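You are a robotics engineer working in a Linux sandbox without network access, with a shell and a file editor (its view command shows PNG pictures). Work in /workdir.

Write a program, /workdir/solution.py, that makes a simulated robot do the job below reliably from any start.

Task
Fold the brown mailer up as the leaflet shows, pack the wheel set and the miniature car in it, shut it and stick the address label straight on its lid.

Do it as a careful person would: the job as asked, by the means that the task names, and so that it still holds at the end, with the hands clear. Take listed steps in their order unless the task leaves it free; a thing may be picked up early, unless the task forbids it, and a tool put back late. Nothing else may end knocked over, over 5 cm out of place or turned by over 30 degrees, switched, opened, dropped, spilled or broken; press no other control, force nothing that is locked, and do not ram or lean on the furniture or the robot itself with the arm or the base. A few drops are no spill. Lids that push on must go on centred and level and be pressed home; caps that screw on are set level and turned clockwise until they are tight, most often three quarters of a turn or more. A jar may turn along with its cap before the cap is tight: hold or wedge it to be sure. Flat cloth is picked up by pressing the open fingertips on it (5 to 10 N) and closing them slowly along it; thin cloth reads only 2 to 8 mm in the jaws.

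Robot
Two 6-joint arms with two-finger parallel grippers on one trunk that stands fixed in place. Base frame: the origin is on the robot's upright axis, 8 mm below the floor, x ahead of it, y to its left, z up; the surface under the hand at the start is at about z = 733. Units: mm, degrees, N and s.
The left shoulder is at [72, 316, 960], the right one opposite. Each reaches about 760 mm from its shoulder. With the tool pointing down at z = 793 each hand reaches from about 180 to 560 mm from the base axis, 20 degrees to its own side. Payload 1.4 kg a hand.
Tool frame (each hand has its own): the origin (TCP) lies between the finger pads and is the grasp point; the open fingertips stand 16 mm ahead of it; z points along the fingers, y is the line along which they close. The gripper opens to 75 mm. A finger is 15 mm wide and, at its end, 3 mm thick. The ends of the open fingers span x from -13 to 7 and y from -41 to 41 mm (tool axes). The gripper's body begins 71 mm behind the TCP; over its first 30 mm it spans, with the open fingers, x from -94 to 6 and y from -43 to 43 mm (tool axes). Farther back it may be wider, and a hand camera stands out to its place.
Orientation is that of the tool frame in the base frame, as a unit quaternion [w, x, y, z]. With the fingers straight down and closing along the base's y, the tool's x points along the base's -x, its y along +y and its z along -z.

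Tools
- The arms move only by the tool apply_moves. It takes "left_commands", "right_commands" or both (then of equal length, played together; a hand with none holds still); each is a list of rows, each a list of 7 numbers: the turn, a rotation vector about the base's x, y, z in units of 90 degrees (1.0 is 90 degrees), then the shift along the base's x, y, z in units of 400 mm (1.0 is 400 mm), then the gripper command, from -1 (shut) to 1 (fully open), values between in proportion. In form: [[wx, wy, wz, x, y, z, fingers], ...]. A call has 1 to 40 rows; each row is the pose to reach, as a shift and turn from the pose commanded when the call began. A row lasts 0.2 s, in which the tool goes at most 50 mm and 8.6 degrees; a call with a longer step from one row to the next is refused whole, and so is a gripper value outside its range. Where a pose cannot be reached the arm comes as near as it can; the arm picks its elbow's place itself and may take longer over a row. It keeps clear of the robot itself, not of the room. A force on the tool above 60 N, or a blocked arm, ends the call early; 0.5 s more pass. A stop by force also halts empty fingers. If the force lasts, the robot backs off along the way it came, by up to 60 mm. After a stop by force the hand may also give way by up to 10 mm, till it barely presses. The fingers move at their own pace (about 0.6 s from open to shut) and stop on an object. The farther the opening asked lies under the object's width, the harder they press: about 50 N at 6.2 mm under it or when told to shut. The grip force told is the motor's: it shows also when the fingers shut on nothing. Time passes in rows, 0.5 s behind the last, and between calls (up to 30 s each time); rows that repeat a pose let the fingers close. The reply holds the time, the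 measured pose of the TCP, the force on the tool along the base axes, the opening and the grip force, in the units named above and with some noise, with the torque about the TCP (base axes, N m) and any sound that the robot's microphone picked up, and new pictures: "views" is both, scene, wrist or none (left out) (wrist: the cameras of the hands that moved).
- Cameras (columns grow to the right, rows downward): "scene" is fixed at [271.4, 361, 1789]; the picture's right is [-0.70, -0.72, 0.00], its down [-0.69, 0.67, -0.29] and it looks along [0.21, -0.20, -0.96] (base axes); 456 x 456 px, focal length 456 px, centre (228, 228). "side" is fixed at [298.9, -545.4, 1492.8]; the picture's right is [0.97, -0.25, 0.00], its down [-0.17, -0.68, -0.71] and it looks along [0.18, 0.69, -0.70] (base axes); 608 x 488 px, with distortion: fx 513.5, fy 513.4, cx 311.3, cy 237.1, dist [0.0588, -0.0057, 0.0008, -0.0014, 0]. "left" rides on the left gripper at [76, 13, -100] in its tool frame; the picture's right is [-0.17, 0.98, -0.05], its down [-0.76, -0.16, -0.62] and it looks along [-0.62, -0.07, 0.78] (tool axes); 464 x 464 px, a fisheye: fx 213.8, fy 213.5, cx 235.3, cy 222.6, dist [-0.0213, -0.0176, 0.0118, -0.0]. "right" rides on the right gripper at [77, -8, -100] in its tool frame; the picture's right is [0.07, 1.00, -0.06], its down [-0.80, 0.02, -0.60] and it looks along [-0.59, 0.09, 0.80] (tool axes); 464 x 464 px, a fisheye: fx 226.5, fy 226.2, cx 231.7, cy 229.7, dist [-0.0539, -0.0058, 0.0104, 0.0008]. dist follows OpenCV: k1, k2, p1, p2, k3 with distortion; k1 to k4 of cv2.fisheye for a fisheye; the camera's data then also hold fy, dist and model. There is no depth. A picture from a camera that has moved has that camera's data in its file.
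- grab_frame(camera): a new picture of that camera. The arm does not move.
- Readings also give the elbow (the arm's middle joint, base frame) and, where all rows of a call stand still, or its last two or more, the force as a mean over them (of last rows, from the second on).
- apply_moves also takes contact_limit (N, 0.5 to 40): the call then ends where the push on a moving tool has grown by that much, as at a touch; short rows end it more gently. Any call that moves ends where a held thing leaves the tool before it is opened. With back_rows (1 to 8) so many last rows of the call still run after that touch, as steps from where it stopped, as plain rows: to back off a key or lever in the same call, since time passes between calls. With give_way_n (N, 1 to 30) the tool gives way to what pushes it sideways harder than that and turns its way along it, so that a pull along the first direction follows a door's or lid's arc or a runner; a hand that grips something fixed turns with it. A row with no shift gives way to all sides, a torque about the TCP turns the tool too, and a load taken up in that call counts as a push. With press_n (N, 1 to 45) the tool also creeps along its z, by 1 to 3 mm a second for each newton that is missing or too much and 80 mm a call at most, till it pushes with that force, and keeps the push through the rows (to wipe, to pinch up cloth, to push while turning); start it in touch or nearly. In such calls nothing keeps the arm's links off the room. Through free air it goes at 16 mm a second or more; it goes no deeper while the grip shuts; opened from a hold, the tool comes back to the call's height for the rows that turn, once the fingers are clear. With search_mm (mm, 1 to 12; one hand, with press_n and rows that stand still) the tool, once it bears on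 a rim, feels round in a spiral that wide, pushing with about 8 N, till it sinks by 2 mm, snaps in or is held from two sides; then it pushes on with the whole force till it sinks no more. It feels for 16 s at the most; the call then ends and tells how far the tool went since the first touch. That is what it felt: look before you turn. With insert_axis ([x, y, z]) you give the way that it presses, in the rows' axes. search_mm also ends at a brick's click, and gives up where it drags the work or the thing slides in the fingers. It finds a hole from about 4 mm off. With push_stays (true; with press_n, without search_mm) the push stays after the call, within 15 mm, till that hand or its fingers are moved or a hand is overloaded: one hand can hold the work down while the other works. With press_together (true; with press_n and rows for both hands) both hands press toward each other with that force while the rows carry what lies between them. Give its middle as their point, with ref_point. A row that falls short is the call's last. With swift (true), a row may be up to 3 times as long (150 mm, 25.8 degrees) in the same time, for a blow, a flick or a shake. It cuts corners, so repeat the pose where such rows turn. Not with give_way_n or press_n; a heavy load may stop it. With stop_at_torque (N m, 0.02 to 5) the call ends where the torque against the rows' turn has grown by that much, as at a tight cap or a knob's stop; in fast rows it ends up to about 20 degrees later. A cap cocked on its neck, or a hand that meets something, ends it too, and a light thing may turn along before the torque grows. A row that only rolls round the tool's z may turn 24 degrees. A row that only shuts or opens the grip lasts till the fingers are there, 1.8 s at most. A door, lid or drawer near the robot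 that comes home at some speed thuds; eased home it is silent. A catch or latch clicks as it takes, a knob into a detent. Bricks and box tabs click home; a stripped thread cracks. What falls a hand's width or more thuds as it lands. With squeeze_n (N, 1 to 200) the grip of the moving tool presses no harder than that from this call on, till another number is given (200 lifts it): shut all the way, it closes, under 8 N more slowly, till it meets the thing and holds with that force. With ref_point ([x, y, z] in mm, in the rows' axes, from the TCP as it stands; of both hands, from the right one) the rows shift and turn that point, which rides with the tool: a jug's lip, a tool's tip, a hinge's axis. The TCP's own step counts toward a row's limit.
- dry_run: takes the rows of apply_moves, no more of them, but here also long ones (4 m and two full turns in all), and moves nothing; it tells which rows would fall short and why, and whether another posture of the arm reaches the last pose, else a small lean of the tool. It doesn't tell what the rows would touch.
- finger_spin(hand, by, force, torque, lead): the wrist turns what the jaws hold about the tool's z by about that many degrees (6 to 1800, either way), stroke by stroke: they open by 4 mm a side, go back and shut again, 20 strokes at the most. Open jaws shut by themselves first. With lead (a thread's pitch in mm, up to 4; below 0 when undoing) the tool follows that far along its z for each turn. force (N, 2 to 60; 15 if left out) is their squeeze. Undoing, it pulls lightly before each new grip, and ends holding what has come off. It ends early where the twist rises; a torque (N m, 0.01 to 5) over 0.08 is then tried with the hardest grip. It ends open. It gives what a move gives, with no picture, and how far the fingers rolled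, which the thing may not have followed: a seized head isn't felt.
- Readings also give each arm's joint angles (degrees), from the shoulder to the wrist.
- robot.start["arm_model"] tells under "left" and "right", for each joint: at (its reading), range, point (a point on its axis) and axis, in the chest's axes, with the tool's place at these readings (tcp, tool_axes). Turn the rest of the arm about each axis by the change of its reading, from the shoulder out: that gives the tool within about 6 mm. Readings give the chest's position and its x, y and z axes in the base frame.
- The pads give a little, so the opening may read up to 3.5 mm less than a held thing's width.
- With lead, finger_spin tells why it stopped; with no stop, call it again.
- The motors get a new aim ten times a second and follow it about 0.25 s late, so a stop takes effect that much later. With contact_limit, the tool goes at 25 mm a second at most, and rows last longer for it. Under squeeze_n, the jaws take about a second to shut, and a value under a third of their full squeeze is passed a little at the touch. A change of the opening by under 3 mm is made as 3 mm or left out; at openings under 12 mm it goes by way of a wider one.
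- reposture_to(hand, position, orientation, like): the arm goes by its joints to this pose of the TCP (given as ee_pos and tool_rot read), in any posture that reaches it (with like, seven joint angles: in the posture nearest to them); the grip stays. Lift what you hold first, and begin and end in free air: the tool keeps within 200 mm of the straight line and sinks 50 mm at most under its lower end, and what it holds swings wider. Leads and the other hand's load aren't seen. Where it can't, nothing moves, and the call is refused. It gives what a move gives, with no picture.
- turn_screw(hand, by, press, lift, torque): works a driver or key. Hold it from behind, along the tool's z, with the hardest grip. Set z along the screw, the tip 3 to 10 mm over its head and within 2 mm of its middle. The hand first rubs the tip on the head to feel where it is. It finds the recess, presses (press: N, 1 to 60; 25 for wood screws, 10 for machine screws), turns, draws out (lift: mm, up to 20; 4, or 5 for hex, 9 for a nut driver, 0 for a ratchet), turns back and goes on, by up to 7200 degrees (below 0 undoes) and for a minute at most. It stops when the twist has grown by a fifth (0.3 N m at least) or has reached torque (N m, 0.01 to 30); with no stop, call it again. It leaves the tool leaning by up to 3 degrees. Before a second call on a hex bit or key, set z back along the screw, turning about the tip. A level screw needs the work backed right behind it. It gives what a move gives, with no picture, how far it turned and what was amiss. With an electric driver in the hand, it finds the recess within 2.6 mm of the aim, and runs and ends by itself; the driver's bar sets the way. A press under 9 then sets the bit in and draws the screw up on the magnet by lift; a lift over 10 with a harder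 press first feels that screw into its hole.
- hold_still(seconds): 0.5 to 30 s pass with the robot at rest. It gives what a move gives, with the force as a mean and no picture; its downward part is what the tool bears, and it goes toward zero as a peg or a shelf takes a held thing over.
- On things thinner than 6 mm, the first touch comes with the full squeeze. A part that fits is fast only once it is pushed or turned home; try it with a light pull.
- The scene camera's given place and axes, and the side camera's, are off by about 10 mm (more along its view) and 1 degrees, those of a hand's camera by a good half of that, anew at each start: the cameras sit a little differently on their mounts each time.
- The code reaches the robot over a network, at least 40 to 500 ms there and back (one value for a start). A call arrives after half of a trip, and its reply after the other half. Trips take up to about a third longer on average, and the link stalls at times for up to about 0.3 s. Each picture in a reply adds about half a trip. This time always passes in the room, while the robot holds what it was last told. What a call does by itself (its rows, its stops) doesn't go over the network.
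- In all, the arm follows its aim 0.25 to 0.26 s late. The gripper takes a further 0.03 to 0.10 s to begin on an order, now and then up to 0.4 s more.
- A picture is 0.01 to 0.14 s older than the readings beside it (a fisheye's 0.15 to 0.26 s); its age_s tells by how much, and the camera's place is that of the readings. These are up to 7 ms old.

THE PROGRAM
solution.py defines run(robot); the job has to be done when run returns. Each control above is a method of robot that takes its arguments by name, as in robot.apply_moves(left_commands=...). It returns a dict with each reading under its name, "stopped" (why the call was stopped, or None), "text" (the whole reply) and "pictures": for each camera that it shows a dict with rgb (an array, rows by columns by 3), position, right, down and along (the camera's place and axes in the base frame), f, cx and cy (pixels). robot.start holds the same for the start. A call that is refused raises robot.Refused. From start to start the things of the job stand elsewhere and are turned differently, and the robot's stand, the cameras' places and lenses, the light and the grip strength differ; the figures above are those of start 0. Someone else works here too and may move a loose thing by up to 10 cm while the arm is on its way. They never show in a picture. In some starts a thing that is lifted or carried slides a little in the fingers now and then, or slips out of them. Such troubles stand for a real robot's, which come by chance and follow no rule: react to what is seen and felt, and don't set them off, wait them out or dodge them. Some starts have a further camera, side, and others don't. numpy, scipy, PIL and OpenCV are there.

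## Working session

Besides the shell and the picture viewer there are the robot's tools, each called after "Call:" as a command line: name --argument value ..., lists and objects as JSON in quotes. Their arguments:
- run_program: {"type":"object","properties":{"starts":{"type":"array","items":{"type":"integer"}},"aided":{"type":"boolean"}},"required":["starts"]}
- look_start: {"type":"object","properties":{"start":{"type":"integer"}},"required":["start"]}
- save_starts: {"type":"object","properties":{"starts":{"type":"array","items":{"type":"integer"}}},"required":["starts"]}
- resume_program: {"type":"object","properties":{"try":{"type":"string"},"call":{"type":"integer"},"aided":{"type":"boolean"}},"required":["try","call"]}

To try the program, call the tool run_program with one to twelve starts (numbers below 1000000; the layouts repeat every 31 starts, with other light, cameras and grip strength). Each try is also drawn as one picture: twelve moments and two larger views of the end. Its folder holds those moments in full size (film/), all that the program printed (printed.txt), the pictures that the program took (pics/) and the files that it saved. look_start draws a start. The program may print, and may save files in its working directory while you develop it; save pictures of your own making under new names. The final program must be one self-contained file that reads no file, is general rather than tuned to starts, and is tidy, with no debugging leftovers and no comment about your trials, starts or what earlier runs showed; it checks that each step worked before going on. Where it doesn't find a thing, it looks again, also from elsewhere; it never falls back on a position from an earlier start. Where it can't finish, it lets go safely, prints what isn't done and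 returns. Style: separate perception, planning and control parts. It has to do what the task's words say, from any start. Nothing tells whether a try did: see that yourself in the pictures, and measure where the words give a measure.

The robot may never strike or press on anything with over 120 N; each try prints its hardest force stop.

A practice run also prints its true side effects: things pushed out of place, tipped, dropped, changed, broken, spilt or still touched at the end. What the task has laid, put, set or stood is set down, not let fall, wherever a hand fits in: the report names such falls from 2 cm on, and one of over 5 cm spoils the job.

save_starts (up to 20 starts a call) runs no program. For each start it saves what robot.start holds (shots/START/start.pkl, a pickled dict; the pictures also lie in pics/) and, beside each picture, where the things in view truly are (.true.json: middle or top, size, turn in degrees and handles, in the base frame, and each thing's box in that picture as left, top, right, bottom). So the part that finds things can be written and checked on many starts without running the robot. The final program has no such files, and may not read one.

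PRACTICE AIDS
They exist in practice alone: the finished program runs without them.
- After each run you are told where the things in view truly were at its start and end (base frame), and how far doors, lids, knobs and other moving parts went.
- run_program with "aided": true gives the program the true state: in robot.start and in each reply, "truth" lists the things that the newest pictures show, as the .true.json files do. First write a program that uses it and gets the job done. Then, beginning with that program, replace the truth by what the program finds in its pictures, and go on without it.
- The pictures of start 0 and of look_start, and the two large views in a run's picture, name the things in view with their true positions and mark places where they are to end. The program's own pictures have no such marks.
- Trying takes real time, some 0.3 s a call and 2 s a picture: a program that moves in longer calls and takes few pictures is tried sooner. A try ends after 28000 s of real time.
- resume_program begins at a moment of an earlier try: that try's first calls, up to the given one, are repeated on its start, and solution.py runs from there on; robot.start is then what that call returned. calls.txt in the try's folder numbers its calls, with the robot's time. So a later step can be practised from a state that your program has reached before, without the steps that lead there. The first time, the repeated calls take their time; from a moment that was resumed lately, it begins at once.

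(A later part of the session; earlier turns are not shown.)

```bash
cd /workdir && sed -n 1,330p src/70_job.py
```

```text
# =====================================================================================================
# The job: looking and moving
# =====================================================================================================

class Worker:
    """Knows the arms and what has been seen so far; looks at things and plays moves."""

    def __init__(self, robot):
        self.robot, self.arms = robot, Arms(robot)
        self.calibration, self.palettes = Calibration(), {}
        self.mailer, self.table, self.goods = None, None, {}
        self.hold, self.pinch = None, None

    @property
    def table_height(self):
        return self.mailer.pose.p[2] if self.mailer else USUAL_TABLE_HEIGHT

    def play(self, moves, frame=None):
        for move in moves:
            steps = [step.within(frame or self.mailer.pose) for step in move.steps]
            if move.firm:
                self.arms.push_through(move.hand, steps)
            elif move.steered:
                self.arms.steer_through(move.hand, steps, move.steered)
            else:
                self.arms.move({move.hand: steps}, **move.options)
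            if self.arms[move.hand].tip.gap(self.arms[move.hand].aim)[0] > (40 if move.steps[-1].push.any() else 25):
                raise Mishap('the %s hand did not get to its place' % move.hand)

    def retire(self, *hands):
        self.arms.move({hand: [Step(resting(hand, self.table_height), 0)] for hand in hands}, FAST)

    def let_go(self, hand, height=95, grip=None):
        """Eases off, opens to the given width and rises to that height over the table."""
        pose = self.arms[hand].aim
        self.arms.move({hand: [pose, Step(pose, grip)]}, SLOW, rest=2 if grip else 0, squeeze_n=FULL_SQUEEZE)
        if pose.p[2] < self.table_height + height:
            self.arms.move({hand: [Pose((*pose.p[:2], self.table_height + height), pose.R)]}, BRISK)

    def take_hold(self, moves):
        """Holds the mailer in this way, unless it is held so already."""
        if self.hold is not moves:
            self.release_hold()
            self.play(moves)
            self.hold = moves

    def release_hold(self, height=95):
        """The hand opens, as shut fingers may cling to the card; one that grips leaves the way it came, one that presses rises."""
        hold, self.hold = self.hold, None
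        if hold and any('squeeze_n' in move.options for move in hold):
            hand, way_in = hold[0].hand, hold[0].steps + hold[1].steps
            self.let_go(hand, 0, way_in[0].grip)
            self.play([Move(hand, way_in[::-1], BRISK)], self.arms[hand].aim @ way_in[-1].pose.inverse())
        elif hold:
            self.let_go(hold[0].hand, height, max(hold[0].steps[0].grip or 0, 12))
        if hold and height > 90:
            self.arms.settle(hold[0].hand)

    @staticmethod
    def tries(complaint, count=3):
        yield from range(count)
        raise Failure(complaint)

    @contextmanager
    def guarded(self):
        """After a mishap both hands come clear, so that the step can be looked at and tried again."""
        try:
            yield
        except Mishap as mishap:
            print('Backing off:', mishap)
            self.come_clear()

    def come_clear(self):
        """Both hands stop pushing where they are, open, rise (over the lid, if they are near it) and retire."""
        holder = self.hold[0].hand if self.hold else RIGHT
        with suppress(Mishap):
            self.arms.move({hand: [self.arms[hand].tip] for hand in HANDS}, SLOW)
        for least_height in (120, 120, 0):
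            for hand in (OTHER[holder], holder):
                with suppress(Mishap):
                    if hand == holder:
                        self.release_hold(0)
                with suppress(Mishap):
                    self.rise_clear(hand)
                with suppress(Mishap):
                    if self.arms[hand].tip.p[2] > self.table_height + least_height:
                        self.retire(hand)
                        self.arms.settle(hand)
            if all(self.arms[hand].tip.gap(resting(hand, self.table_height))[0] < 30 for hand in HANDS):
                return

    def rise_clear(self, hand):
        near_lid = self.mailer and self.mailer.angles.get('back', 0) > 30 and self.mailer.pose.gap(self.arms[hand].tip)[0] < 280
        has_label = hand == RIGHT and self.pinch
        self.let_go(hand, 250 if near_lid else 130, None if has_label else min(OPEN, self.arms[hand].width + 25))

    def look(self, views):
        """Takes the hands to these poses and gives their pictures."""
        if any(self.arms[hand].in_doubt for hand in views):
            self.arms.move({hand: [pose] for hand, pose in views.items()}, FAST)
            for hand in views:
                self.arms.settle(hand)
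        reply = self.arms.move({hand: [Step(pose, 0)] for hand, pose in views.items()}, FAST, rest=4, views='wrist')
        return [self.picture(hand, reply) for hand in views]

    def picture(self, hand, reply=None):
        if not reply or hand not in reply['pictures']:
            reply = self.robot.grab_frame(camera=hand)
        return Picture(reply['pictures'][hand], self.arms[hand])

    def look_down_at(self, hand, target, distance, lean=15):
        homeward = unit((arm_foot(hand) - target)[:2])
        return self.look({hand: viewing(self.arms[hand].errors, target, distance, homeward, -lean * homeward)})[0]

    def inspect(self, hands, target, expected=None, spread=25):
        """Measures the mailer anew; the panels in `expected` have been bent to about these angles."""
        expected = expected or {}
        before = {name: int(self.mailer.angles.get(name, 0)) for name in expected}
        ranges = {name: (min(before[name], angle - spread), max(before[name], angle + spread)) for name, angle in expected.items()}
        leans = ((-18, 28), (4, 46)) if expected else ((-15, 28),)
        guess, fits = self.mailer.folded(expected), []
        for attempt in self.tries('the mailer could not be made out', 4):
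            pictures = []
            for ahead, aside in leans:
                pictures += self.look({hand: viewing(self.arms[hand].errors, guess.pose @ target, 210 + 20 * attempt, -X,
                                                     (ahead - 6 * attempt, (aside - 4 * attempt) * SIDE[hand])) for hand in hands})
            fits.append(self.fit(pictures, guess, ranges))
            best = max(fits, key=lambda fit: fit.agreement)
            if best.good and (best.agreement > 0.62 - 0.06 * attempt or not guess.angles):
                self.mailer = best.mailer
                return self.mailer.angles
            guess = Mailer(best.mailer.pose, guess.angles)

    def fit(self, pictures, expected, ranges):
        return MailerFit(pictures, self.palettes, self.table, expected, ranges)

    def sight_blank(self, picture):
        """A sighting of the flat blank, near where it is thought to be or else anywhere; None if it doesn't show."""
        for search in (False, True) if picture.hand in self.palettes else (True,):
            blank = search_blank(picture, self.table_height) if search else self.mailer
            palette = self.palettes.get(picture.hand) or Palette(picture, blank)
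            sighting = Sighting(picture, palette, blank)
            if sighting.good:
                self.palettes[picture.hand], self.mailer = palette, blank
                return sighting
        return None

    def find_blank(self):
        for hand, x, y in ((RIGHT, 440, 20), (LEFT, 460, 180), (RIGHT, 420, -160), (LEFT, 560, 60)):
            self.retire(OTHER[hand])
            if self.sight_blank(self.look_down_at(hand, vec(x, y, self.table_height), 300)):
                return
        raise Failure('the flat mailer was not found')

    def calibrate(self, views, distance):
        """Looks at the flat blank from many sides; this tells the errors of the arms and where it lies."""
        for _ in self.tries('the pictures of the flat mailer do not agree'):
            pictures, sightings = [], []
            for hand in (RIGHT, LEFT):
                self.retire(OTHER[hand])
                for view in calibration_views(self.arms[hand].errors, self.mailer, views, distance):
                    with self.guarded():
                        pictures += self.look({hand: view})
                        sightings.append(self.sight_blank(pictures[-1]))
            shift = self.calibration.add(self.mailer.pose, [sighting for sighting in sightings if sighting])
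            if shift:
                break
            self.find_blank()
        self.mailer = Mailer(self.calibration.places[-1])
        for hand in HANDS:
            self.arms[hand].recalibrate(self.calibration.errors[hand])
        for picture in pictures:
            picture.pose = picture.posture.camera_pose(self.calibration.errors[picture.hand])
        for thing in [self.table, self.table.feeder, *self.goods.values()] if self.table else ():
            thing.pose = shift @ thing.pose
        return pictures

    def locate_feeder(self, near):
        for attempt in self.tries('the label feeder was not found', 4):
            spot = near + ((0, 0, 0), (0, 0, 0), (80, -120, 0), (-60, -150, 0))[attempt]
            picture = self.look_down_at(RIGHT, spot + FEEDER_SIZE[2] * Z, 200 if attempt else 170)
            feeder, score = search_feeder([picture], self.palettes, spot, 260)
            if score > 0.45:
                return feeder

    def locate_label(self):
        """The label on the feeder, or None."""
        for distance in (90, 120, 150):
            if not self.pinch:
                self.table.feeder = self.locate_feeder(self.table.feeder.pose.p)
            guess = self.table.feeder.pose @ Pose(LABEL_ON_FEEDER)
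            label, share = fit_label(self.look_down_at(RIGHT, guess.p, distance, 0), guess)
            if share > 0.5:
                return label
        return None

    def sight_label(self, expected):
        """The label against its place on the lid, or None; seen from over the middle, a bend doesn't seem a skew."""
        for view in islice((view for view in LABEL_VIEWS if self.arms.can_reach(LEFT, self.mailer.pose @ view)), 3):
            picture, = self.look({LEFT: self.mailer.pose @ view})
            fit = self.fit([picture], self.mailer, {})
            place = (fit.mailer if fit.good else self.mailer).pose @ LABEL_PLACE
            label, share = fit_label(picture, place @ expected)
            if share > 0.45:
                return place.inverse() @ label
        return None

    def locate_good(self, name):
        """Looks closely at where a good was last seen, and round the left of the table if it isn't there."""
        spots = [self.table.pose @ spot for spot in ((130, -150, 0), (360, -150, 0), (130, -400, 0), (360, -400, 0), (40, -250, 0), (200, -600, 0))]
        spots = ([self.goods[name].pose.p] if name in self.goods else []) + spots
        for _ in self.tries('the %s was not found' % name, len(spots)):
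            spot = spots.pop(0)
            height = 280 if np.linalg.norm(spot - self.mailer.pose.p) < 240 and self.mailer.angles else 170
            good = find_good(name, self.look_down_at(LEFT, spot, height), self.palettes[LEFT], self.table, spot, 250)
            if good:
                self.goods[name] = good
                if np.linalg.norm(good.pose.p - spot) < 60:
                    return good
                spots.insert(0, good.pose.p)


# =====================================================================================================
# The job: its steps
# =====================================================================================================

class Job(Worker):
    def __init__(self, robot):
        super().__init__(robot)
        self.loads, self.stations, self.quarter_turn = {}, {}, []

    def survey(self):
        self.find_blank()
        pictures = self.calibrate(FIRST_VIEWS, 250)
        pictures.append(self.look_down_at(LEFT, self.mailer.pose.p + (40, 300, 0), 260))
        feeder = self.locate_feeder(search_feeder(pictures, self.palettes, self.mailer.pose.p + (60, -350, 0), 320)[0].pose.p)
        self.table = find_table(pictures, self.palettes, self.mailer, feeder)
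        self.plan()
        for name in PACKING_PLACES:
            for picture in pictures[::-1]:
                good = find_good(name, picture, self.palettes[picture.hand], self.table, self.table.pose @ (230, -250, 0), 330)
                if good:
                    self.goods[name] = good
                    break
            else:
                self.locate_good(name)

    def plan(self):
        places = [level_pose(x, y, self.table_height, yaw) @ LABEL_PLACE for x, y, yaw in ((430, 80, FACING), (460, 140, FACING + 10))]
        self.loads = workloads(plan_pinch(self.arms[RIGHT].errors, self.table.feeder.pose @ Pose(LABEL_ON_FEEDER), places))
        self.stations = plan_stations(self.loads, self.table)
        self.quarter_turn = plan_turn(Mailer(self.stations['long walls'], WALLS_UP), self.stations[LEFT], self.table)

    def others(self, name):
        return [good for other, good in self.goods.items() if other != name]

    def pick_up(self, name):
        """Takes a good in the left hand and lifts it a little."""
        reserve = JOINT_RESERVE
        for _ in self.tries('the %s could not be picked up' % name, 6):
            good = self.locate_good(name)
            box = [Block(self.mailer.pose @ part.pose, part.size) for part in OPEN_BOX if 'back' in self.mailer.angles]
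            grasp = plan_grasp(self.arms[LEFT].errors, good, self.others(name) + box, reserve)
            with self.guarded():
                if not grasp:
                    self.play(rake(good), Pose())
                    continue
                self.play(straddle_good(grasp), Pose())
                if self.arms[LEFT].tip.p[2] > grasp.pose.p[2] + 7:
                    raise Mishap('the fingers came down on something')
                self.play(grip_good(grasp), Pose())
                if self.arms[LEFT].width > 0.5 * good.size[1]:
                    self.arms.move({LEFT: [grasp.pose.shifted(15 * Z)]}, SLOW, carrying=True)
                    return grasp
                self.let_go(LEFT, grip=grasp.opening)
            reserve += 1

    def carry(self, grasp, path, goal):
        """Carries the held good along a path and sets it down; where the way is barred, it is put back."""
        hand = self.arms[LEFT]
        try:
            self.play(lower_good(path, goal), Pose())
        except Mishap as mishap:
            if hand.width < 10 or 'left the tool' in str(mishap):
                raise
            passed, goal = path[:np.argmin([hand.tip.gap(pose)[0] for pose in path])], grasp.pose
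            aloft = Pose((*hand.tip.p[:2], self.table_height + 100), hand.tip.R)
            self.play(lower_good([aloft, *passed[::-1], goal.shifted(20 * Z)], goal), Pose())
        self.play(leave_good(goal, hand.width), Pose())

    def swept(self, route=()):
        """Where on the table the mailer or a hand will pass, or a good would be out of reach behind the lid."""
        hulls = [self.stations[name] @ load.hull[load.hull[:, 2] < 35] for name, load in self.loads.items()]
        hulls += [pose @ (scale * FLAT_OUTLINE) for pose in route for scale in (1, 0.4)]
        hulls += [pose @ FLAT_OUTLINE[np.abs(FLAT_OUTLINE[:, 1]) < 60] for pose in self.quarter_turn]
        return cKDTree(np.vstack(hulls + [behind_the_lid(self.stations['packing'])])[:, :2])

    def parked(self, name, swept, grasp=None):
        return plan_parking(self.arms[LEFT].errors, self.goods[name], self.others(name), swept, self.table, grasp)

    def park(self, name, grasp, swept):
        parked = self.parked(name, swept, grasp)
        with self.guarded():
            self.carry(grasp, [pose.shifted(28 * Z) for pose in (grasp.pose, parked.pose @ grasp.hold)], parked.pose @ grasp.hold)
            self.goods[name] = parked

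    def clear_the_way(self, route):
        """Sets aside the goods that lie in the way, if there is a better place for them."""
        def room(good):
            return swept.query(good.footprint()[:, :2])[0].min()

        swept = self.swept(route)
        for _ in range(4):
            blocking = [name for name, good in self.goods.items() if room(good) < min(14, room(self.parked(name, swept)) - 8)]
            if not blocking:
                return
            name = min(blocking, key=lambda name: np.linalg.norm(self.goods[name].pose.p - arm_foot(LEFT)))
            self.retire(RIGHT)
            self.park(name, self.pick_up(name), swept)
            self.locate_good(name)

    def is_at(self, station, lenience):
        """Whether the mailer stands about as well as at a station."""
        load, goal = self.loads[station], self.stations[station]
        goal.p[2] = self.table_height
        return (np.all(self.mailer.pose.gap(goal) < vec(15, 4) * lenience)
                or load.cost(self.mailer.pose, self.table) < load.cost(goal, self.table) + 2 * lenience)
```

```bash
cd /workdir && sed -n 331,640p src/70_job.py
```

```text
    def slide_blank(self):
        lenience = 1.0
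        for _ in self.tries('the flat mailer could not be slid into place', 12):
            if self.is_at('long walls', lenience):
                break
            lenience += 0.5 * self.is_at('long walls', 3)
            strokes = plan_strokes(self.mailer.pose, self.stations['long walls'], self.table)
            self.clear_the_way([pose for _, route in strokes for pose in route])
            with self.guarded():
                self.stroke(*strokes[0])
            self.inspect(HANDS, BALANCE_POINT)
        self.clear_the_way([self.mailer.pose])
        self.calibrate(WORKING_VIEWS, 210)

    def stroke(self, cage, route):
        """The fingertips feel for the table and then barely press on it, so that they slide freely."""
        def both(speed, *stops, **options):
            paths = {hand: [cage.step(hand, pose, felt[hand] + w, *more) for pose, w, *more in stops] for hand in HANDS}
            return self.arms.move(paths, speed, **options)

        def feel():
            return {hand: np.clip(self.arms[hand].tip.p[2] - self.table_height, -8, 6) for hand in HANDS}

        def strayed(pose):
            return np.any(self.mailer.pose.gap(pose) > vec(25, 12))

        self.inspect(HANDS, BALANCE_POINT)
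        if strayed(route[0]):
            return
        pose, felt = self.mailer.pose, dict.fromkeys(HANDS, 0.0)
        both(FAST, (pose, 100, 10), (pose, 30, 10))
        both(SLOW, (pose, 0, 10), (pose, -4, 10, 3), rest=2)
        felt = feel()
        both(CREEP, (pose, -4, 10), (pose, -4, 0), rest=1)
        for start in range(1, len(route), 5):
            poses, felt = route[start:start + 5], feel()
            reply, pose = both(SLOW, *[(pose, -4, 0) for pose in poses], rest=2, views='wrist'), poses[-1]
            fit = self.fit([self.picture(hand, reply) for hand in HANDS], Mailer(pose), {})
            self.mailer = fit.mailer if fit.good else Mailer(pose)
            if strayed(pose) or not fit.good:
                break
        both(SLOW, (pose, 2, 3), (pose, 20, 5))
        both(FAST, (pose, 120, 10))

    def prise_up(self, hand, panel, name, target, hold=None):
        for attempt in self.tries('the %s could not be bent up' % name, 7):
            if self.mailer.angles.get(name, 0) > 8:
                return
            with self.guarded():
                if hold:
                    self.take_hold(hold)
                self.inspect([hand], target)
                self.play(prise(hand, panel, attempt))
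            self.inspect([hand], target, {name: 16}, spread=16)

    def prise_edges(self):
        for hand, panel, target in ((LEFT, 'flap', (0, 150, 0)), (RIGHT, 'front', (0, -40, 0))):
            self.retire(OTHER[hand])
            self.prise_up(hand, panel, panel, target)

    def fold_back_wall(self):
        self.play([beside_long_wall(LEFT)])
        for attempt in self.tries('the back wall does not stay up', 4):
            with self.guarded():
                if self.mailer.angles.get('back', 0) < 55:
                    self.take_hold(HOLD_FOR_LID)
                    self.inspect([LEFT], (0, 150, 0))
                    self.play(take_flap())
                    if self.arms[LEFT].width < CARD / 4:
                        raise Mishap('the fingers missed the flap')
                    self.play(swing_lid())
                    self.release_hold(12)
                self.take_hold(HOLD_FOR_BACK_WALL)
                self.play(set_back_wall(1 + 0.3 * attempt))
                self.release_hold()
            angle = self.inspect(HANDS, (0, 50, 40), {'back': 88, 'lid': 0, 'flap': -10, 'left back ear': -25, 'right back ear': -25})['back']
            self.play([beside_long_wall(LEFT)])
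            if angle > 85 - attempt:
                return

    def fold_front_wall(self):
        self.play([beside_long_wall(RIGHT)])
        for attempt in self.tries('the front wall does not stay up', 4):
            with self.guarded():
                self.take_hold(HOLD_FOR_FRONT_WALL)
                self.play(set_front_wall(1 + 0.3 * attempt))
            if self.inspect([RIGHT], (0, -110, 20), {'front': 88, 'left front ear': -25, 'right front ear': -25})['front'] > 85 - attempt:
                return

    def bring_to(self, station, lenience=1.0):
        """Slides the box by its front wall; tells whether that was needed."""
        goal = self.stations[station]
        for attempt in self.tries('the mailer could not be moved into place', 5):
            if self.is_at(station, lenience + attempt / 3):
                return attempt > 0
            with self.guarded():
                self.release_hold()
                self.retire(RIGHT)
                if self.mailer.angles.get('flap', 0) > 30:
                    self.play([beside_end(LEFT)])
                self.take_hold(GRIP_FOR_TURNING)
                held = GRIP_FOR_TURNING[-1].steps[-1]
                self.arms.move({LEFT: [held.within(pose) for pose in plan_turn(self.mailer, goal, self.table)]}, BRISK, rest=1)
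                self.mailer = Mailer(goal, self.mailer.angles)
                self.release_hold()
            self.inspect(HANDS, (0, 0, 30))

    def fold_ears(self, hand, hold):
        target = (60 * END[hand], 0, 20)
        self.prise_up(hand, 'inner', hand + ' inner', (100 * END[hand], 0, 10), hold)
        for _ in self.tries('the %s ears do not stay in' % hand):
            loose = [wall for wall in ('back', 'front') if self.mailer.angles['%s %s ear' % (hand, wall)] < 60]
            if not loose:
                return
            self.bring_to(hand, 3)
            with self.guarded():
                self.take_hold(hold)
                for wall in loose:
                    self.play(fold_ear(hand, wall))
            self.inspect([hand], target, {'%s %s ear' % (hand, wall): 95 for wall in loose}, spread=10)

    def fold_left_ears(self):
        self.bring_to(LEFT)
        self.play([beside_end(LEFT)])
        self.fold_ears(LEFT, HOLD_FOR_EARS)
        self.take_hold(HOLD_FOR_EARS)
        self.play(draw_walls_in(LEFT) + [beside_end(LEFT)])

    def roll_left_wall(self):
        self.lock_end_wall(LEFT, HOLD_FOR_ROLLING)

    def fold_right_ears(self):
        self.bring_to(RIGHT)
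        self.release_hold()
        self.play([beside_end(RIGHT)])
        self.fold_ears(RIGHT, HOLD_BY_LEFT_WALL)

    def roll_right_wall(self):
        self.lock_end_wall(RIGHT, HOLD_BY_LEFT_WALL)

    def lock_end_wall(self, hand, hold):
        panels = [hand + ' ' + panel for panel in ('outer', 'top', 'inner')]
        for _ in self.tries('the %s end wall does not lock' % hand, 4):
            if self.mailer.angles.get(panels[0], 0) > 80:
                return
            self.bring_to(hand, 3)
            self.arms.sounds = ''
            with self.guarded():
                self.take_hold(hold)
                self.inspect([hand], (100 * END[hand], 0, 10))
                self.play(roll_end_wall(hand, lying=self.mailer.angles.get(panels[0], 0) < 25))
                self.press_tabs_home(hand)
                self.play(leave_end_wall(hand))
            if 'click' in self.arms.sounds:
                self.mailer = self.mailer.folded(dict.fromkeys(held_by_tabs(hand), 89.5))
                self.inspect([hand], (70 * END[hand], 0, 20))
            else:
                self.inspect([hand], (100 * END[hand], 0, 20), dict(zip(panels, (52, 36, 68))), 20)

    def press_tabs_home(self, hand):
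        for force in (42, 46, 50, 50):
            self.play(squeeze_end_wall(hand))
            for up in range(2, 15, 2):
                if self.arms[hand].width > 10.2:
                    self.play(ease_end_wall(hand, up))
            if self.arms[hand].squeeze > 14:
                self.play(loosen_on_end_wall(hand))
            self.play(press_end_wall(hand, force) + square_end_wall(hand))
            if 'click' in self.arms.sounds:
                return

    def pack(self):
        self.release_hold()
        self.bring_to('packing')
        self.retire(RIGHT)
        for _ in self.tries('the goods could not be packed', 8):
            self.inspect([LEFT], (-20, 0, 20))
            if self.bring_to('packing', 3):
                self.retire(RIGHT)
            picture, = self.look({LEFT: self.mailer.pose @ pointing((55, -15, 135), -X, (-10, -12))})
            seen = {name: find_inside(name, picture, self.palettes[LEFT], self.mailer) for name in PACKING_PLACES}
            outside = [name for name, u in seen.items() if u is None]
            self.play([beside_end(LEFT)])
            if not outside:
                return
            self.goods = {name: self.goods[name] for name in outside if name in self.goods}
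            usual = PACKING_PLACES[outside[0]]
            self.pack_good(outside[0], -usual if any(u and u * usual > 0 for u in seen.values()) else usual)

    def pack_good(self, name, u):
        grasp, box = self.pick_up(name), self.mailer.pose
        if not grasp.fits_box:
            return self.park(name, grasp, self.swept())
        inside = packing_pose(u, grasp)
        with self.guarded():
            self.carry(grasp, [box @ pose for pose in way_into_box(box.inverse() @ grasp.pose, inside)], box @ inside)

    def crease_lid(self):
        """Bends the tuck flap and the wings about square to the upright lid."""
        bent = {'lid': 0, 'flap': int(self.mailer.angles['flap'])}
        for _ in self.tries('the flap and the wings do not stay bent', 8):
            angles = self.inspect(HANDS, (0, 0, 60), bent)
            slack = [hand for hand in HANDS if angles.get(hand + ' wing', 0) < 80]
            if angles['flap'] < 45:
                hand, moves, bent = LEFT, crease_flap(self.mailer.lid_lean, angles['flap']), {'lid': 0, 'flap': 65}
            elif slack:
                hand, moves, bent = slack[0], crease_wing(slack[0]), {'lid': 0, slack[0] + ' wing': 92}
            else:
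                return
            self.bring_to('packing', 3)
            with self.guarded():
                self.play([beside_end(hand), beside_end(OTHER[hand])])
                self.take_hold(HOLD_BY_FRONT_WALL[OTHER[hand]])
                self.play(moves)
                self.release_hold()

    def shut(self):
        """A lid that is ajar is pressed down again; one that has sprung half open is raised and tucked in anew."""
        for attempt in self.tries('the lid does not stay shut', 5):
            with self.guarded():
                if 25 < self.mailer.lid_lean < 70:
                    self.work_on_lid(raise_lid(self.mailer.lid_lean, self.mailer.angles['flap']))
                    self.crease_lid()
                if self.mailer.lid_lean < 70:
                    self.bring_to('closing')
                    self.work_on_lid(tuck_flap_in(self.mailer.lid_lean, self.mailer.angles['flap'], 114 + 4 * attempt) + press_lid())
                else:
                    self.play([beside_end(RIGHT), Move(LEFT, [Step(Pose((-15, -35, 130), OVER_LID), 56)], FAST)] + press_lid())
                self.play(leave_lid())
            self.inspect(HANDS, (0, 0, 40), {'lid': 90, 'flap': 90})
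            if self.mailer.lid_lean > 87 - 3 * attempt:
                return

    def work_on_lid(self, moves):
        self.play([beside_end(hand) for hand in HANDS])
        self.take_hold(HOLD_BY_RIGHT_RIM)
        self.play(moves + LEAVE_RIGHT_RIM)
        self.release_hold(130)

    def stick_label(self):
        """Holds the label square over the lid, lays it down and pins its far end."""
        for attempt in self.tries('the label could not be taken from the feeder', 4):
            feeder_empty = (attempt or not self.pinch) and not self.peel_label()
            self.inspect([LEFT], (0, 0, 40))
            self.play(BESIDE_LABEL)
            if self.square_label(self.mailer.pose @ LABEL_PLACE) or feeder_empty:
                break
        self.play(self.pinch.lay() + PIN_LABEL, self.mailer.pose @ LABEL_PLACE)

    def peel_label(self):
        """Takes the label from the feeder, with a last look from close by; tells whether it was still there."""
        self.retire(LEFT)
        label = self.locate_label()
        if label:
            pinch = plan_pinch(self.arms[RIGHT].errors, label, [self.mailer.pose @ LABEL_PLACE])
            hover, *moves = pinch.peel()
            self.play([hover], label)
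            seen, share = fit_label(self.picture(RIGHT), label)
            self.play(moves, seen if share > 0.6 else label)
            self.pinch = pinch
        elif not self.pinch:
            raise Failure('there is no label on the feeder')
        return bool(label)

    def square_label(self, place):
        """Tells whether the label is in the fingers."""
        for attempt in range(4):
            self.play(self.pinch.show(), place)
            seen = self.sight_label(self.pinch.shown)
            if not seen:
                return attempt > 0
            if self.pinch.correct(seen) < 1:
                break
        return True

    def smooth_label(self):
        place, pinch, self.pinch = self.mailer.pose @ LABEL_PLACE, self.pinch, None
        self.play(pinch.leave() if pinch else [], place)
        self.let_go(LEFT)
        self.retire(RIGHT)
        self.play(SMOOTH_LABEL, place)
        seen = self.sight_label(Pose())
        if not seen or abs(seen.yaw) > 4:
            raise Failure('the label does not lie straight on the lid')

    STEPS = {survey: 'finding the things', slide_blank: 'laying the flat mailer out', prise_edges: 'lifting its edges',
             fold_back_wall: 'the back wall', fold_front_wall: 'the front wall', fold_left_ears: 'the left ears',
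             roll_left_wall: 'the left end wall', fold_right_ears: 'the right ears', roll_right_wall: 'the right end wall',
             pack: 'packing the goods', crease_lid: 'bending the flap and the wings', shut: 'shutting the lid',
             stick_label: 'sticking the label on', smooth_label: 'smoothing the label down straight'}

    def do(self, step):
        for _ in self.tries('the arms were stopped again and again'):
            with self.guarded():
                return step(self)


def run(robot):
    job = Job(robot)
    undone = dict(Job.STEPS)
    try:
        for step in Job.STEPS:
            job.do(step)
            del undone[step]
    except Failure as failure:
        print('Stopped: %s. Not done: %s.' % (failure, ', '.join(undone.values())))
    job.come_clear()
```

```bash
cd /workdir && cat src/56_stations.py src/46_site.py
```

```text
# =====================================================================================================
# Planning: where on the table each part of the work is done, and how the flat blank gets there
# =====================================================================================================

FLAT_OUTLINE = np.vstack(Mailer(Pose()).rims())
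WALLS_UP = {'front': 90, 'back': 90}
BALANCE_POINT = vec(0, 55, 0)


class Workload:
    """What a series of moves asks of the mailer's place: reach, free room, and table under it."""

    LANES = vec(-100, -20, 60, 140, 220)

    def __init__(self, moves, shapes, x, y, yaw):
        self.usual = level_pose(x, y, USUAL_TABLE_HEIGHT, yaw)
        self.tcps = [{hand: self.poses(hand, moves, level_pose(x, lane, USUAL_TABLE_HEIGHT, yaw)) for hand in HANDS} for lane in self.LANES]
        steps = [step for move in moves for step in move.steps]
        hull = np.vstack([step.pose @ np.vstack([gripper_hull(step.grip or 0), CAMERA_HULL]) for step in steps]
                         + [rim for angles in shapes for rim in Mailer(Pose(), angles).rims()])
        self.hull = 10 * np.unique(np.round(hull / 10), axis=0)
        self.feet = np.array([step.pose @ (0, side * (step.grip or 0) / 2, 0) for step in steps for side in (-1, 1)
                              if step.pose.p[2] < 10 and step.push[2] < -1] + [(u, v, 0) for u in (-70, 70) for v in (-50, 50)])

    @staticmethod
    def poses(hand, moves, place):
        """Where the TCP will be, and where it has to be sent for the soft arm to give each push."""
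        def led(step):
            q = arm_joints(hand, step.pose @ -TCP_TO_TIP, step.pose.R)
            torques = push_torques(hand, q, step.pose @ step.contact, step.push)
            return place.inverse() @ arm_chain(hand, q + torques * (JOINT_GIVE + 1 / JOINT_STIFFNESS))[0]

        steps = [step for move in moves if move.hand == hand and move.options['speed'] < FAST for step in move.steps]
        tcps = [step.pose @ Pose(-TCP_TO_TIP) for step in steps] + [led(step.within(place)) for step in steps if step.push.any()]
        return np.array([tcp.p for tcp in tcps]), np.array([tcp.R for tcp in tcps])

    def cost(self, pose, table):
        tcps = self.tcps[np.argmin(np.abs(self.LANES - pose.p[1]))]
        left = np.vstack([reserves(hand, pose @ p, pose.R @ R) for hand, (p, R) in tcps.items()])
        short = np.maximum(7 - left.min(axis=1), 0)
        distance, angle = self.usual.gap(pose)
        lacks = (21 - table.clearance(pose @ self.hull).min(), 20 - table.margin(pose @ self.feet).min(), 8 - 3 * left[:, -1].min())
        return 0.3 * short.max() + 3 * short.mean() + toll(lacks) + (distance / 80) ** 2 + (angle / 12) ** 2


def toll(lacks):
    return sum(np.maximum(lack / 5, 0) ** 2 for lack in lacks)


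def workloads(pinch):
    rolled = {hand: dict.fromkeys(held_by_tabs(hand), 90) for hand in HANDS}

    def end_wall(hand):
        return (prise(hand, 'inner') + fold_ear(hand, 'back') + fold_ear(hand, 'front') + roll_end_wall(hand, True)
                + square_end_wall(hand) + press_end_wall(hand, 44))

    walls = (prise(LEFT, 'flap') + prise(RIGHT, 'front') + HOLD_FOR_LID + take_flap() + swing_lid() + set_back_wall(1)
             + HOLD_FOR_FRONT_WALL + set_front_wall(1) + GRIP_FOR_TURNING)
    packing = [packing_pose(u, Grasp(Block(Pose(), (75, 50, 20)), 0, PACKING_LEAN)) for u in PACKING_PLACES.values()]
    packing = ([Move(LEFT, packing)] + crease_flap(0, 0)
               + [move for hand in HANDS for move in HOLD_BY_FRONT_WALL[hand] + crease_wing(hand)])
    label = [Move(move.hand, [step.within(LABEL_PLACE) for step in move.steps]) for move in pinch.lay() + PIN_LABEL + pinch.leave()[:2]]
    box = {**rolled[LEFT], **rolled[RIGHT]}
    return {'long walls': Workload(walls, [{}], 400, 0, CROSSWISE),
            LEFT: Workload(GRIP_FOR_TURNING + HOLD_FOR_EARS + HOLD_FOR_ROLLING + end_wall(LEFT) + draw_walls_in(LEFT), [WALLS_UP], 420, 0, FACING),
            RIGHT: Workload(HOLD_BY_LEFT_WALL + end_wall(RIGHT), [rolled[LEFT]], 420, 20, FACING),
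            'packing': Workload(packing, [box], 420, 20, FACING),
            'closing': Workload(GRIP_FOR_TURNING + HOLD_BY_RIGHT_RIM + tuck_flap_in(0, 65) + press_lid() + label, [box], 440, 20, FACING)}


def plan_stations(loads, table):
    """A pose of the mailer for each workload; one that follows another keeps its pose unless a shift pays."""
    places = list(product(range(380, 511, 10), range(-120, 221, 20), range(-20, 31, 10)))
    poses = {name: [level_pose(x, y, table.pose.p[2], load.usual.yaw + skew) for x, y, skew in places] for name, load in loads.items()}
    costs = {name: np.array([load.cost(pose, table) for pose in poses[name]]) for name, load in loads.items()}
    first, *later = loads
    groupings = [np.split(np.array(later, object), 1 + np.flatnonzero(shifts)) for shifts in product((0, 1), repeat=len(later) - 1)]
    best = min(groupings, key=lambda groups: sum(3 + sum(costs[name] for name in group).min() for group in groups))
    return {name: poses[name][np.argmin(sum(costs[member] for member in group))] for group in [[first]] + best for name in group}


class Cage:
    """Two facing nooks of the flat blank; with a fingertip in each, it has to follow the hands."""

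    def __init__(self, left, right, risk):
        self.nooks, self.risk = {LEFT: left, RIGHT: right}, risk

    @staticmethod
    def stance(hand, tips):
        """For fingertips at these places: the way to the shoulder, the camera's side, and the lean toward the shoulder.

        The hand leans no more than its reach asks for, since a fingertip that is pushed ahead digs into the table.
        """
        homeward = (arm_foot(hand) - tips) * (1, 1, 0)
        return unit(homeward), SIDE[hand] * np.cross(unit(homeward), Z), np.interp(np.linalg.norm(homeward, axis=-1), [450, 650], [-10, 40])

    def step(self, hand, blank, w, gap=1.0, down=0.0):
        """The fingertip's edge stays level where the hand leans, or it would ride up onto the card."""
        nook = self.nooks[hand]
        homeward, outward, lean = self.stance(hand, blank @ nook)
        axes = pointing(Z, outward, lean * homeward).R
        tip = nook + np.sign(nook) * (gap + np.abs(blank.R.T @ axes) @ (7, 2.4, 0)) + w * Z
        return Step(Pose(blank @ tip, axes), 0, -down * Z)

    def tolls(self, placed, table):
        """By how much the hands lack reach, room or table under them, for each pose of the blank."""
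        lacks, arms = [], []
        for hand, nook in self.nooks.items():
            tips = placed(nook + 12 * np.sign(nook))
            homeward, _, lean = self.stance(hand, tips)
            reach = np.linalg.norm((tips - arm_foot(hand))[..., :2], axis=-1)
            lacks += [(reach - 560) / 20, reach - 640, 240 - reach, 245 - tips[..., 0], 24 - table.margin(tips), 35 - table.clearance(tips)]
            lacks += [15 - table.clearance(tips + (1.2 * lean[..., None] + side) * homeward) for side in (-66, 66)]
            arms.append([tips + share * (arm_foot(hand) - tips) * (1, 1, 0) for share in (0, 0.2, 0.4)])
        lacks.append((235 - np.min([np.linalg.norm(left - right, axis=-1) for left, right in product(*arms)], axis=0)) / 2)
        return self.risk + toll(lacks)


def cages():
    ear_and_wall, ear_and_wing, wing_and_flap = vec(135, HALF_DEPTH, 0), vec(102, 115, 0), vec(WING_HINGE, 210, 0)
    return [Cage(*(nook * (end, 1, 1), ear_and_wall * (-end, -1, 1))[::order], risk)
            for nook, risk in ((ear_and_wall, 0), (wing_and_flap, 1), (ear_and_wing, 1)) for end in (-1, 1) for order in (1, -1)]


def plan_strokes(start, goal, table):
    """Cages, each with a stretch of poses, that slide the flat blank to its goal past the feeder and without tipping it."""
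    new_grip, all_cages = 12.0, cages()
    dx, dy, turned = np.meshgrid(np.arange(-200, 241, 20), np.arange(-320, 341, 20), np.arange(0, 360, 6), indexing='ij')
    x, y, yaw = goal.p[0] + dx, goal.p[1] + dy, goal.yaw + turned

    def placed(point):
        spots = x + 1j * y + np.exp(1j * np.radians(yaw)) * complex(*point[:2])
        return np.stack([spots.real, spots.imag, np.full(x.shape, start.p[2])], axis=-1)

    room = np.min([table.clearance(placed(point)) for point in FLAT_OUTLINE if np.hypot(*point[:2]) > 110], axis=0)
    tolls = 1 + np.hypot(dx, dy) / 300 + toll([20 - room, 60 - table.margin(placed(BALANCE_POINT))])
    tolls = np.array([tolls + cage.tolls(placed, table) for cage in all_cages])
    there = (dx == 0) & (dy == 0) & (turned == 0)
    to_go = np.where(there, tolls, np.inf)
    for _ in range(90):
        to_go = np.minimum(to_go, tolls + minimum_filter(np.minimum(to_go, to_go.min(axis=0) + tolls + new_grip), (1, 3, 3, 3),
                                                         mode=3 * ['nearest'] + ['wrap']))
    cell = np.unravel_index(np.argmin(np.hypot(x - start.p[0], y - start.p[1]) + np.abs(wrap(yaw - start.yaw))), x.shape)
    strokes, pose = [], start
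    while not there[cell]:
        cage, poses = np.argmin([costs[cell] for costs in to_go]), [pose]
        onward = np.minimum(to_go[cage], to_go.min(axis=0) + tolls[cage] + new_grip)
        while onward[cell] == to_go[cage][cell] and not there[cell]:
            near = np.ravel_multi_index(np.add(cell, list(product((0, -1, 1), repeat=3))).T, x.shape, ('clip', 'clip', 'wrap'))
            cell = np.unravel_index(near[np.argmin(onward.flat[near])], x.shape)
            pose = level_pose(x[cell], y[cell], start.p[2], yaw[cell])
            poses.append(pose)
        strokes.append((all_cages[cage], poses))
    return strokes


def plan_turn(mailer, goal, table):
    """Poses that lead the box to a goal, by a detour if that keeps its flaps off the feeder and the leaflet."""
    outline = np.vstack(Mailer(Pose(), mailer.angles).rims())

    def route(bulge, turned):
        via = Pose(mailer.pose.toward(goal, 0.5).p + bulge, mailer.pose.toward(goal, turned).R)
        return [start.toward(end, share) for start, end in ((mailer.pose, via), (via, goal)) for share in np.arange(1, 9) / 8]

    def cost(bulge, turned):
        lacks = [(30 - table.clearance(pose @ outline).min(), 70 - table.margin(pose.p), 370 - pose.p[0]) for pose in route(bulge, turned)]
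        return toll(np.ravel(lacks)) + np.linalg.norm(bulge) / 20 + 4 * abs(turned - 0.5)

    detours = [(vec(x, y, 0), turned) for x in range(-60, 41, 20) for y in range(-90, 151, 30) for turned in (0.25, 0.5, 0.75, 1)]
    return route(*min(detours, key=lambda detour: cost(*detour)))


def behind_the_lid(box):
    """Places that the left arm can't get to past the upright lid."""
    lid = box @ np.linspace((-205, HALF_DEPTH, 0), (125, HALF_DEPTH, 0), 30)
    return np.vstack([lid + share * (lid - arm_foot(LEFT)) * (1, 1, 0) for share in np.linspace(0, 1, 35)])


def plan_parking(arm, good, others, swept, table, grasp=None):
    """The nearest free place where a good can be set down and taken up again, with its length toward the left shoulder."""
    spots = level_grid(level_pose(450, 300, table.pose.p[2], 0), 250, 450, 10).reshape(-1, 3)
    homeward = (arm_foot(LEFT) - spots) * (1, 1, 0)
    reach, along = np.linalg.norm(homeward, axis=1), unit(homeward)
    outline = spots + [x * along + y * np.cross(Z, along) for x, y in list(product((-1, 0, 1), repeat=2)) * good.size[:2] / 2]
    room = np.min([*swept.query(outline[..., :2])[0] - 20, *table.margin(outline) - 15, table.clearance(spots) - 70, 610 - reach, reach - 290]
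                  + [other.distance(spots) - 80 for other in others], axis=0)
    order = np.argsort(0.03 * np.linalg.norm(spots - good.pose.p, axis=1) - np.minimum(room, 15))
    places = (level_pose(*spots[index], bearing(along[index])) for index in order)
    holds = [option.hold for option in (grasp, Grasp(good, 0, PACKING_LEAN)) if option]
    return Block(next(place for place in places if min(arm.reserves(place @ hold).min() for hold in holds) > JOINT_RESERVE + 2), good.size)


# =====================================================================================================
# Perception: the table, the label feeder and the goods
# =====================================================================================================

def top_view(pictures, palettes, grid):
    """Tint and light against the table's at the points of a level grid, as most pictures show them; nan where none does."""
    layers = []
    for picture in pictures:
        palette, pixels = palettes[picture.hand], picture.project(grid)
        layer = sample(np.dstack([picture.tint - palette.table, picture.light - palette.table_light(picture)]), pixels)
        layers.append(np.ma.masked_array(layer, np.repeat(sample(picture.clear, pixels)[..., None] < 0.99, 3, axis=2)))
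    return np.ma.median(np.ma.stack(layers), axis=0).filled(np.nan)


def edge_strengths(view):
    """For each row of a top view, how clearly the colour changes across it all along."""
    change = np.linalg.norm(view[4:] + view[3:-1] - view[1:-3] - view[:-4], axis=2) / 2
    strengths = np.nansum(ramp(change, 0.03, 0.18), axis=1) / np.maximum(np.isfinite(change).sum(axis=1), 0.7 * view.shape[1])
    return np.pad(strengths, 2)


def first_edge(strengths, step):
    """Distance to the first clear edge, or to the end if none shows."""
    strengths = np.r_[strengths, 0.25]
    first = np.argmax(strengths >= 0.7 * strengths.max())
    return step * (first + np.argmax(cv2.blur(strengths[:, None], (1, 3))[first:first + 3]))


def find_table(pictures, palettes, blank, feeder):
    """The near edge, the left edge and the foot of the leaflet are the first long lines round the blank."""
    step, middle, found = 4.0, 170, []
    grid = level_grid(level_pose(*blank.pose.p, 0), middle * step, middle * step, step)
    view = top_view(pictures, palettes, grid)
    view[(cKDTree(np.vstack(blank.rims())).query(grid, distance_upper_bound=20)[0] < 20) | (grid[..., 0] < BODY[0][1][0] + 28)] = np.nan
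    for yaw in np.arange(-30, 30.1, 1.0):
        turned = cv2.warpAffine(view, cv2.getRotationMatrix2D((middle, middle), -yaw, 1), view.shape[:2], flags=cv2.INTER_NEAREST)
        edges = [edge_strengths(strip) for strip in (turned[middle:middle - 90:-1, middle - 110:middle + 100],
                                                     turned[middle:middle + 130, middle - 45:middle + 45],
                                                     turned[middle - 20:middle + 60, middle:].swapaxes(0, 1))]
        found.append((sum(cv2.blur(edge[:, None], (1, 3)).max() for edge in edges), yaw, [first_edge(edge, step) for edge in edges]))
    _, yaw, (near, far, left) = max(found)
    return Table(level_pose(*blank.pose.p, yaw) @ Pose((-near, left, 0)), near + far, feeder)


def rectangle(frame, size, half, step):
    """A template that is one inside a rectangle."""
    local = frame.inverse() @ level_grid(Pose(), half, half, step)
    return np.prod(ramp(np.abs(local[..., :2]) - np.array(size[:2]) / 2, step / 2, -step / 2), axis=2)


def search_feeder(pictures, palettes, near, radius):
    """The feeder, a dark square with the light label over its front edge, and how well that shape fits (1 at best)."""
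    step = 4.0
    grid = level_grid(level_pose(near[0], near[1], near[2] + FEEDER_SIZE[2], 0), radius, radius, step)
    view = top_view(pictures, palettes, grid)
    brown = ramp(view[..., :2].sum(axis=2), 0.1, 0.3) * ramp(view[..., 2], -0.1, -0.3)
    dark = np.nan_to_num((2 * ramp(view[..., 2], -0.3, -0.8) - 1) * (1 - brown))

    def template_at(yaw):
        frame = level_pose(0, 0, 0, yaw)
        label = rectangle(frame @ Pose(LABEL_ON_FEEDER), LABEL_SIZE, 112, step)
        return (1 - label) * (2 * rectangle(frame, FEEDER_SIZE, 112, step) - rectangle(frame, FEEDER_SIZE + 20, 112, step)) - 2 * label

    score, cell, yaw = best_match(dark, template_at, range(-165, -14, 3))
    return Block(level_pose(*grid[cell][:2], near[2], yaw), FEEDER_SIZE), score / np.abs(template_at(yaw)).sum()


def fit_label(picture, pose):
    """The label's pose near a guess and in the same plane, and the share of its outline that shows."""
    corners = np.array([(x, y, 0) for x, y in ((-1, -1), (1, -1), (1, 1), (-1, 1))]) * (*LABEL_SIZE / 2, 0)
    _, outline, tangents = trace(corners)
    paper = cv2.morphologyEx(cv2.GaussianBlur(picture.rgb[..., 2], (0, 0), 0.7), cv2.MORPH_CLOSE, np.ones((5, 5)))

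    def across(trial, gap):
        return picture.at(paper, trial @ (outline + gap * np.cross(tangents, Z) * vec(-1, 1)[:, None, None]))

    changes = [vec(6 * x, 6 * y, 0, 0, 0, 6 * yaw) for x, y, yaw in product((-1, 0, 1), repeat=3)]
    for scale in np.repeat((1, 0.5, 0.25, 0.12, 0.06), 2):
        pose = max((nudged(pose, scale * change) for change in changes), key=lambda trial: np.sum((1, -1) @ across(trial, 1 + 6 * scale)))
    inside, outside = across(pose, 2.5)
    return pose, np.mean(outside < 0.7 * inside)


def find_good(name, picture, palette, table, near, radius):
    """The blue wheel set or the red car, if this picture shows it whole within a radius of a point; else None."""
    step = 1.5
    grid = level_grid(level_pose(near[0], near[1], near[2] + 0.7 * GOODS_HEIGHT, 0), radius, radius, step)
    seen = (picture.at(picture.clear, grid) > 0.99) & (table.margin(grid) > -25) & (table.feeder.distance(grid) > 30)
    tint = picture.at(picture.tint - palette.table, grid)
    bare = seen & (np.abs(tint).max(axis=2) < 0.14)
    colour = seen * good_colour(name, tint - (np.median(tint[bare], axis=0) if bare.any() else 0), palette)
    inner = cv2.erode(seen.astype(np.uint8), np.ones((5, 5)), borderValue=0)
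    for level in (0.5, 0.8, 1.1, 1.4):
        found = [(np.percentile(colour[good.distance(grid) < 0], 75), good) for good in good_sized_patches(colour > level, inner, grid, near[2])]
        strength, good = max(found, key=lambda entry: entry[0], default=(0, None))
        if strength > level + 0.3:
            return good
    return None


def good_sized_patches(mask, inner, grid, table_height):
    """Blocks for the patches of a top view that have about a good's size and lie wholly in its inner part."""
    mask = cv2.morphologyEx(cv2.medianBlur(mask.astype(np.uint8), 3), cv2.MORPH_CLOSE, np.ones((9, 9)))
    for outline in cv2.findContours(cv2.medianBlur(mask, 5), cv2.RETR_EXTERNAL, cv2.CHAIN_APPROX_NONE)[0]:
        columns, rows = outline[:, 0].T
        middle, (length, width), yaw = cv2.minAreaRect(grid[rows, columns, :2].astype(np.float32))
        if length < width:
            length, width, yaw = width, length, yaw + 90
        if 50 < length < 110 and 16 < width < 75 and inner[rows, columns].all():
            yield Block(level_pose(*middle, table_height, yaw), (length, width, GOODS_HEIGHT))


def find_inside(name, picture, palette, mailer):
    """Where along the box a good's colour shows over its floor, or None."""
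    step = 2.0
    grid = level_grid(Pose(GOODS_HEIGHT * Z), HALF_LENGTH - 8, HALF_DEPTH, step)
    colour = good_colour(name, picture.at(picture.tint - palette.table, mailer.pose @ grid), palette)
    shown = grid[colour * picture.at(picture.clear, mailer.pose @ grid) > 0.8]
    return shown[:, 0].mean() if len(shown) * step ** 2 > 300 else None


def good_colour(name, tint, palette):
    """How strongly tints, given against the table's, show a good's colour: one is typical, a half is its outline."""
    red, yellow = np.moveaxis(tint, 2, 0)
    if name == WHEEL_SET:
        return np.minimum(-red / 0.12, -(red + yellow) / 0.46)
    return (red - (palette.card - palette.table)[0]) / 0.5
```

```bash
cd /workdir && cat tools/ed.py tools/ana.py tools/gd.py o.sh; grep -n "HULL\|def gripper_hull" -A3 src/20_arm.py | head -50; grep -n "def tuck_flap_in" -A32 src/52_folds.py; ls runs 2>/dev/null | tail -3; ls
```

```text
def sub(f,a,b,n=1):
    import glob; f=(glob.glob('/workdir/src/'+f+'*') or [f])[0]
    s=open(f).read(); assert a in s,(f,a); open(f,'w').write(s.replace(a,b) if n==0 else s.replace(a,b,n))
def between(f,a,b,new):
    import glob; f=(glob.glob('/workdir/src/'+f+'*') or [f])[0]
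    s=open(f).read(); i=s.index(a); j=s.index(b,i+1) if b else len(s); open(f,'w').write(s[:i]+new+s[j:])
import glob,sys
for _f in sorted(glob.glob('/workdir/src/[0-9]*.py'))+['/workdir/src/dev.py','/workdir/exp/g.py']: exec(compile(open(_f).read(),_f,'exec'))
sys.path.insert(0,'/workdir/tools')
from mont import mont
def rundir(run): return f'/workdir/runs/{run}' if os.path.isdir(f'/workdir/runs/{run}') else sorted(glob.glob(f'/workdir/runs/{run}*'))[-1]
def calls(run):
    f=open(rundir(run)+'/calls.pkl','rb'); o=[]
    while True:
        try: o.append(pickle.load(f))
        except EOFError: return o
def job(run,name=None):
    out=[]
    for f in glob.glob(rundir(run)+'/ck_*.pkl'):
        u=_U(open(f,'rb')); u.robot=None; out.append(u.load())
    out.sort(key=lambda x:x[1]); return [o for o in out if name in (None,o[0])][-1][2]
def revive(p):
    p.rgb=p.rgb.astype(np.float32); logs=np.log(cv2.GaussianBlur(p.rgb,(0,0),0.9)+4); p.tint,p.light=logs[...,:2]-logs[...,1:],logs.mean(axis=2)
    p.clear=p.field_of_view(getattr(p,'opening',0)); return p
def pic(J,reply,hand):
    H=J.arms[hand]; H.read(reply); H.torque=np.zeros(6); return Picture(reply['pictures'][hand],H)
exec(open('/workdir/tools/ana.py').read())
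for a in sys.argv[1:]:
    run,i,j=a.split(':'); C=calls(run); J=job(run); H=J.arms[LEFT]; print(run); last={}; off=int(os.environ.get('OFF',0))
    for n in range(int(i),int(j)+1):
        name,kw,r=C[n-off]
        if 'left_commands' not in kw or name=='dry_run': continue
        T,_=truth_of(r); H.read(r); H.torque*=0; s=''
        for k in (WHEEL_SET,CAR):
            if k in T:
                v='%s%s %.0f t%d'%(k[0],(J.W@T[k]['centre']).round().astype(int),T[k]['yaw'],T[k].get('tilt',0))
                if v!=last.get(k): s+=' '+v
                last[k]=v
        print(n,H.tip.p.round().astype(int),'lean%.0f'%np.degrees(np.arccos(-H.tip.R[2,2])),'F%.0f w%.0f g%.0f'%(-H.force[2],H.width,H.squeeze),s)
#!/bin/bash
cd /workdir; n=${1:-$(ls -d runs/* | tail -1 | cut -c6-8)}; for d in runs/${n}*; do echo; echo "=== $d"; sed -e 's/^== checkpoint \(.*\) call \([0-9]*\).*/[\1 \2]/' -e '/^calibration/d' -e '/heard: click, click$/d' -e '/l\[ -90 -100  102/d' -e '/^blank/d' -e 's/File "solution.py", line [0-9]*, in //g' -e 's/  */ /g' -e 's/\[ /[/g' -e '/^#[0-9]* hardest press/d' -e 's/\[fold_/[/; s/\[roll_/[/' $d/out.txt | cut -c1-150 | tail -n ${2:-400} | awk '/^\[/{printf "%s",$0; p=1; next} {if(p)print ""; p=0; print}'; done
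18:CAMERA_HULL = np.array([(92, y, z) for y in (-28, 28) for z in (-108, -150)], float)
19-
20-
21-def arm_foot(hand):
--
67:def gripper_hull(opening):
68-    """Outer points of the fingers and of the gripper's body, from the point between the fingertips, in tool axes."""
69-    half = opening / 2
70-    corners = [(7, half + 2.4, 0), (-7, half + 2.4, 0), (-26, half + 7, 20), (7, half + 13, 40), (-46, half + 13, 40),
283:def tuck_flap_in(start, flap_at_rest, bent=114):
284-    """Astride the flap's crease the left hand lowers the lid, bending the flap just as far as it takes to pass the front wall."""
285-    def astride(lid, flap, radius, slack=0.0, down=2.8, up=0.0):
286-        (behind, normal), along = on_lid(lid), vec(0, -sin(lid + flap), cos(lid + flap))
287-        on_the_flap = flap_hinge(lid) + radius * along - CARD / 2 * np.cross(X, along) - 15 * X
288-        leaning = turn(max(-12, bearing((behind - on_the_flap)[1:])) * X)
289-        span = min(OPEN, (behind - on_the_flap) @ normal / (leaning[:, 1] @ normal) + slack)
290-        return Step(Pose(on_the_flap + leaning[:, 1] * span / 2 + up * Z, leaning @ OVER_LID), span,
291-                    down * np.cross(normal, X) - np.interp(lid, [12, 22, 64], [0, 2.4, 4]) * normal)
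292-
293-    above, touching = (astride(start, np.clip(flap_at_rest, 50, 75), 42, 20, 0, up) for up in (30, 0))
294-    return [Move(LEFT, [Step(pointing((-170, -20, 230), X, (-30, 0)), OPEN), above], FAST),
295-            Move(LEFT, [touching, astride(start + 3, 85, 42, 18, 1.5), astride(8, 100, 42, 10, 2.3)]),
296-            Move(LEFT, [astride(*place) for place in ((18, 104, 42, 2), (27, bent - 3, 42), (36, bent, 42), (45, bent, 42),
297-                                                      (55, bent + 3, 41), (64, bent + 1, 37), (72, 108, 27, 3, 2))], steered=4)]
298-
299-
300-def over_lid(lid, lean, force, span=OPEN):
301-    (point, normal), leaning = on_lid(lid), turn(lean * X)
302-    return Step(Pose(point - leaning[:, 1] * span / 2, leaning @ OVER_LID), span, -force * normal)
303-
304-
305-def press_lid():
306-    return [Move(LEFT, [over_lid(77, 9, 5, 54), over_lid(80, 2, 6, 62), over_lid(82, 3, 6.5)], rest=2),
307-            Move(LEFT, [over_lid(85, 5, 7), over_lid(90, 10, 8)], CREEP, rest=3), Move(LEFT, [over_lid(90, 10, 20)], rest=DWELL)]
308-
309-
310-def leave_lid():
311-    return [Move(LEFT, [over_lid(90, 10, 0), over_lid(80, 10, 0)], CREEP), Move(LEFT, [over_lid(80, 10, 0).pose.shifted(80 * Z)], BRISK)]
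312-
313-
314-HOLD_FOR_LID = hold_down(RIGHT, (10, -20), NEAR_END, (0, -52), 35)
315-HOLD_FOR_BACK_WALL = hold_down(RIGHT, (-10, -46), NEAR_END, (0, -54), 25, height=12)
114_start96
114_start98
114_start99
__pycache__
cal_off.pkl
exp
layouts.pkl
mk.sh
o.sh
o2.sh
old
pics
runs
shots
solution.py
src
src_077
src_079
src_096
src_107
start0
tools
v
```

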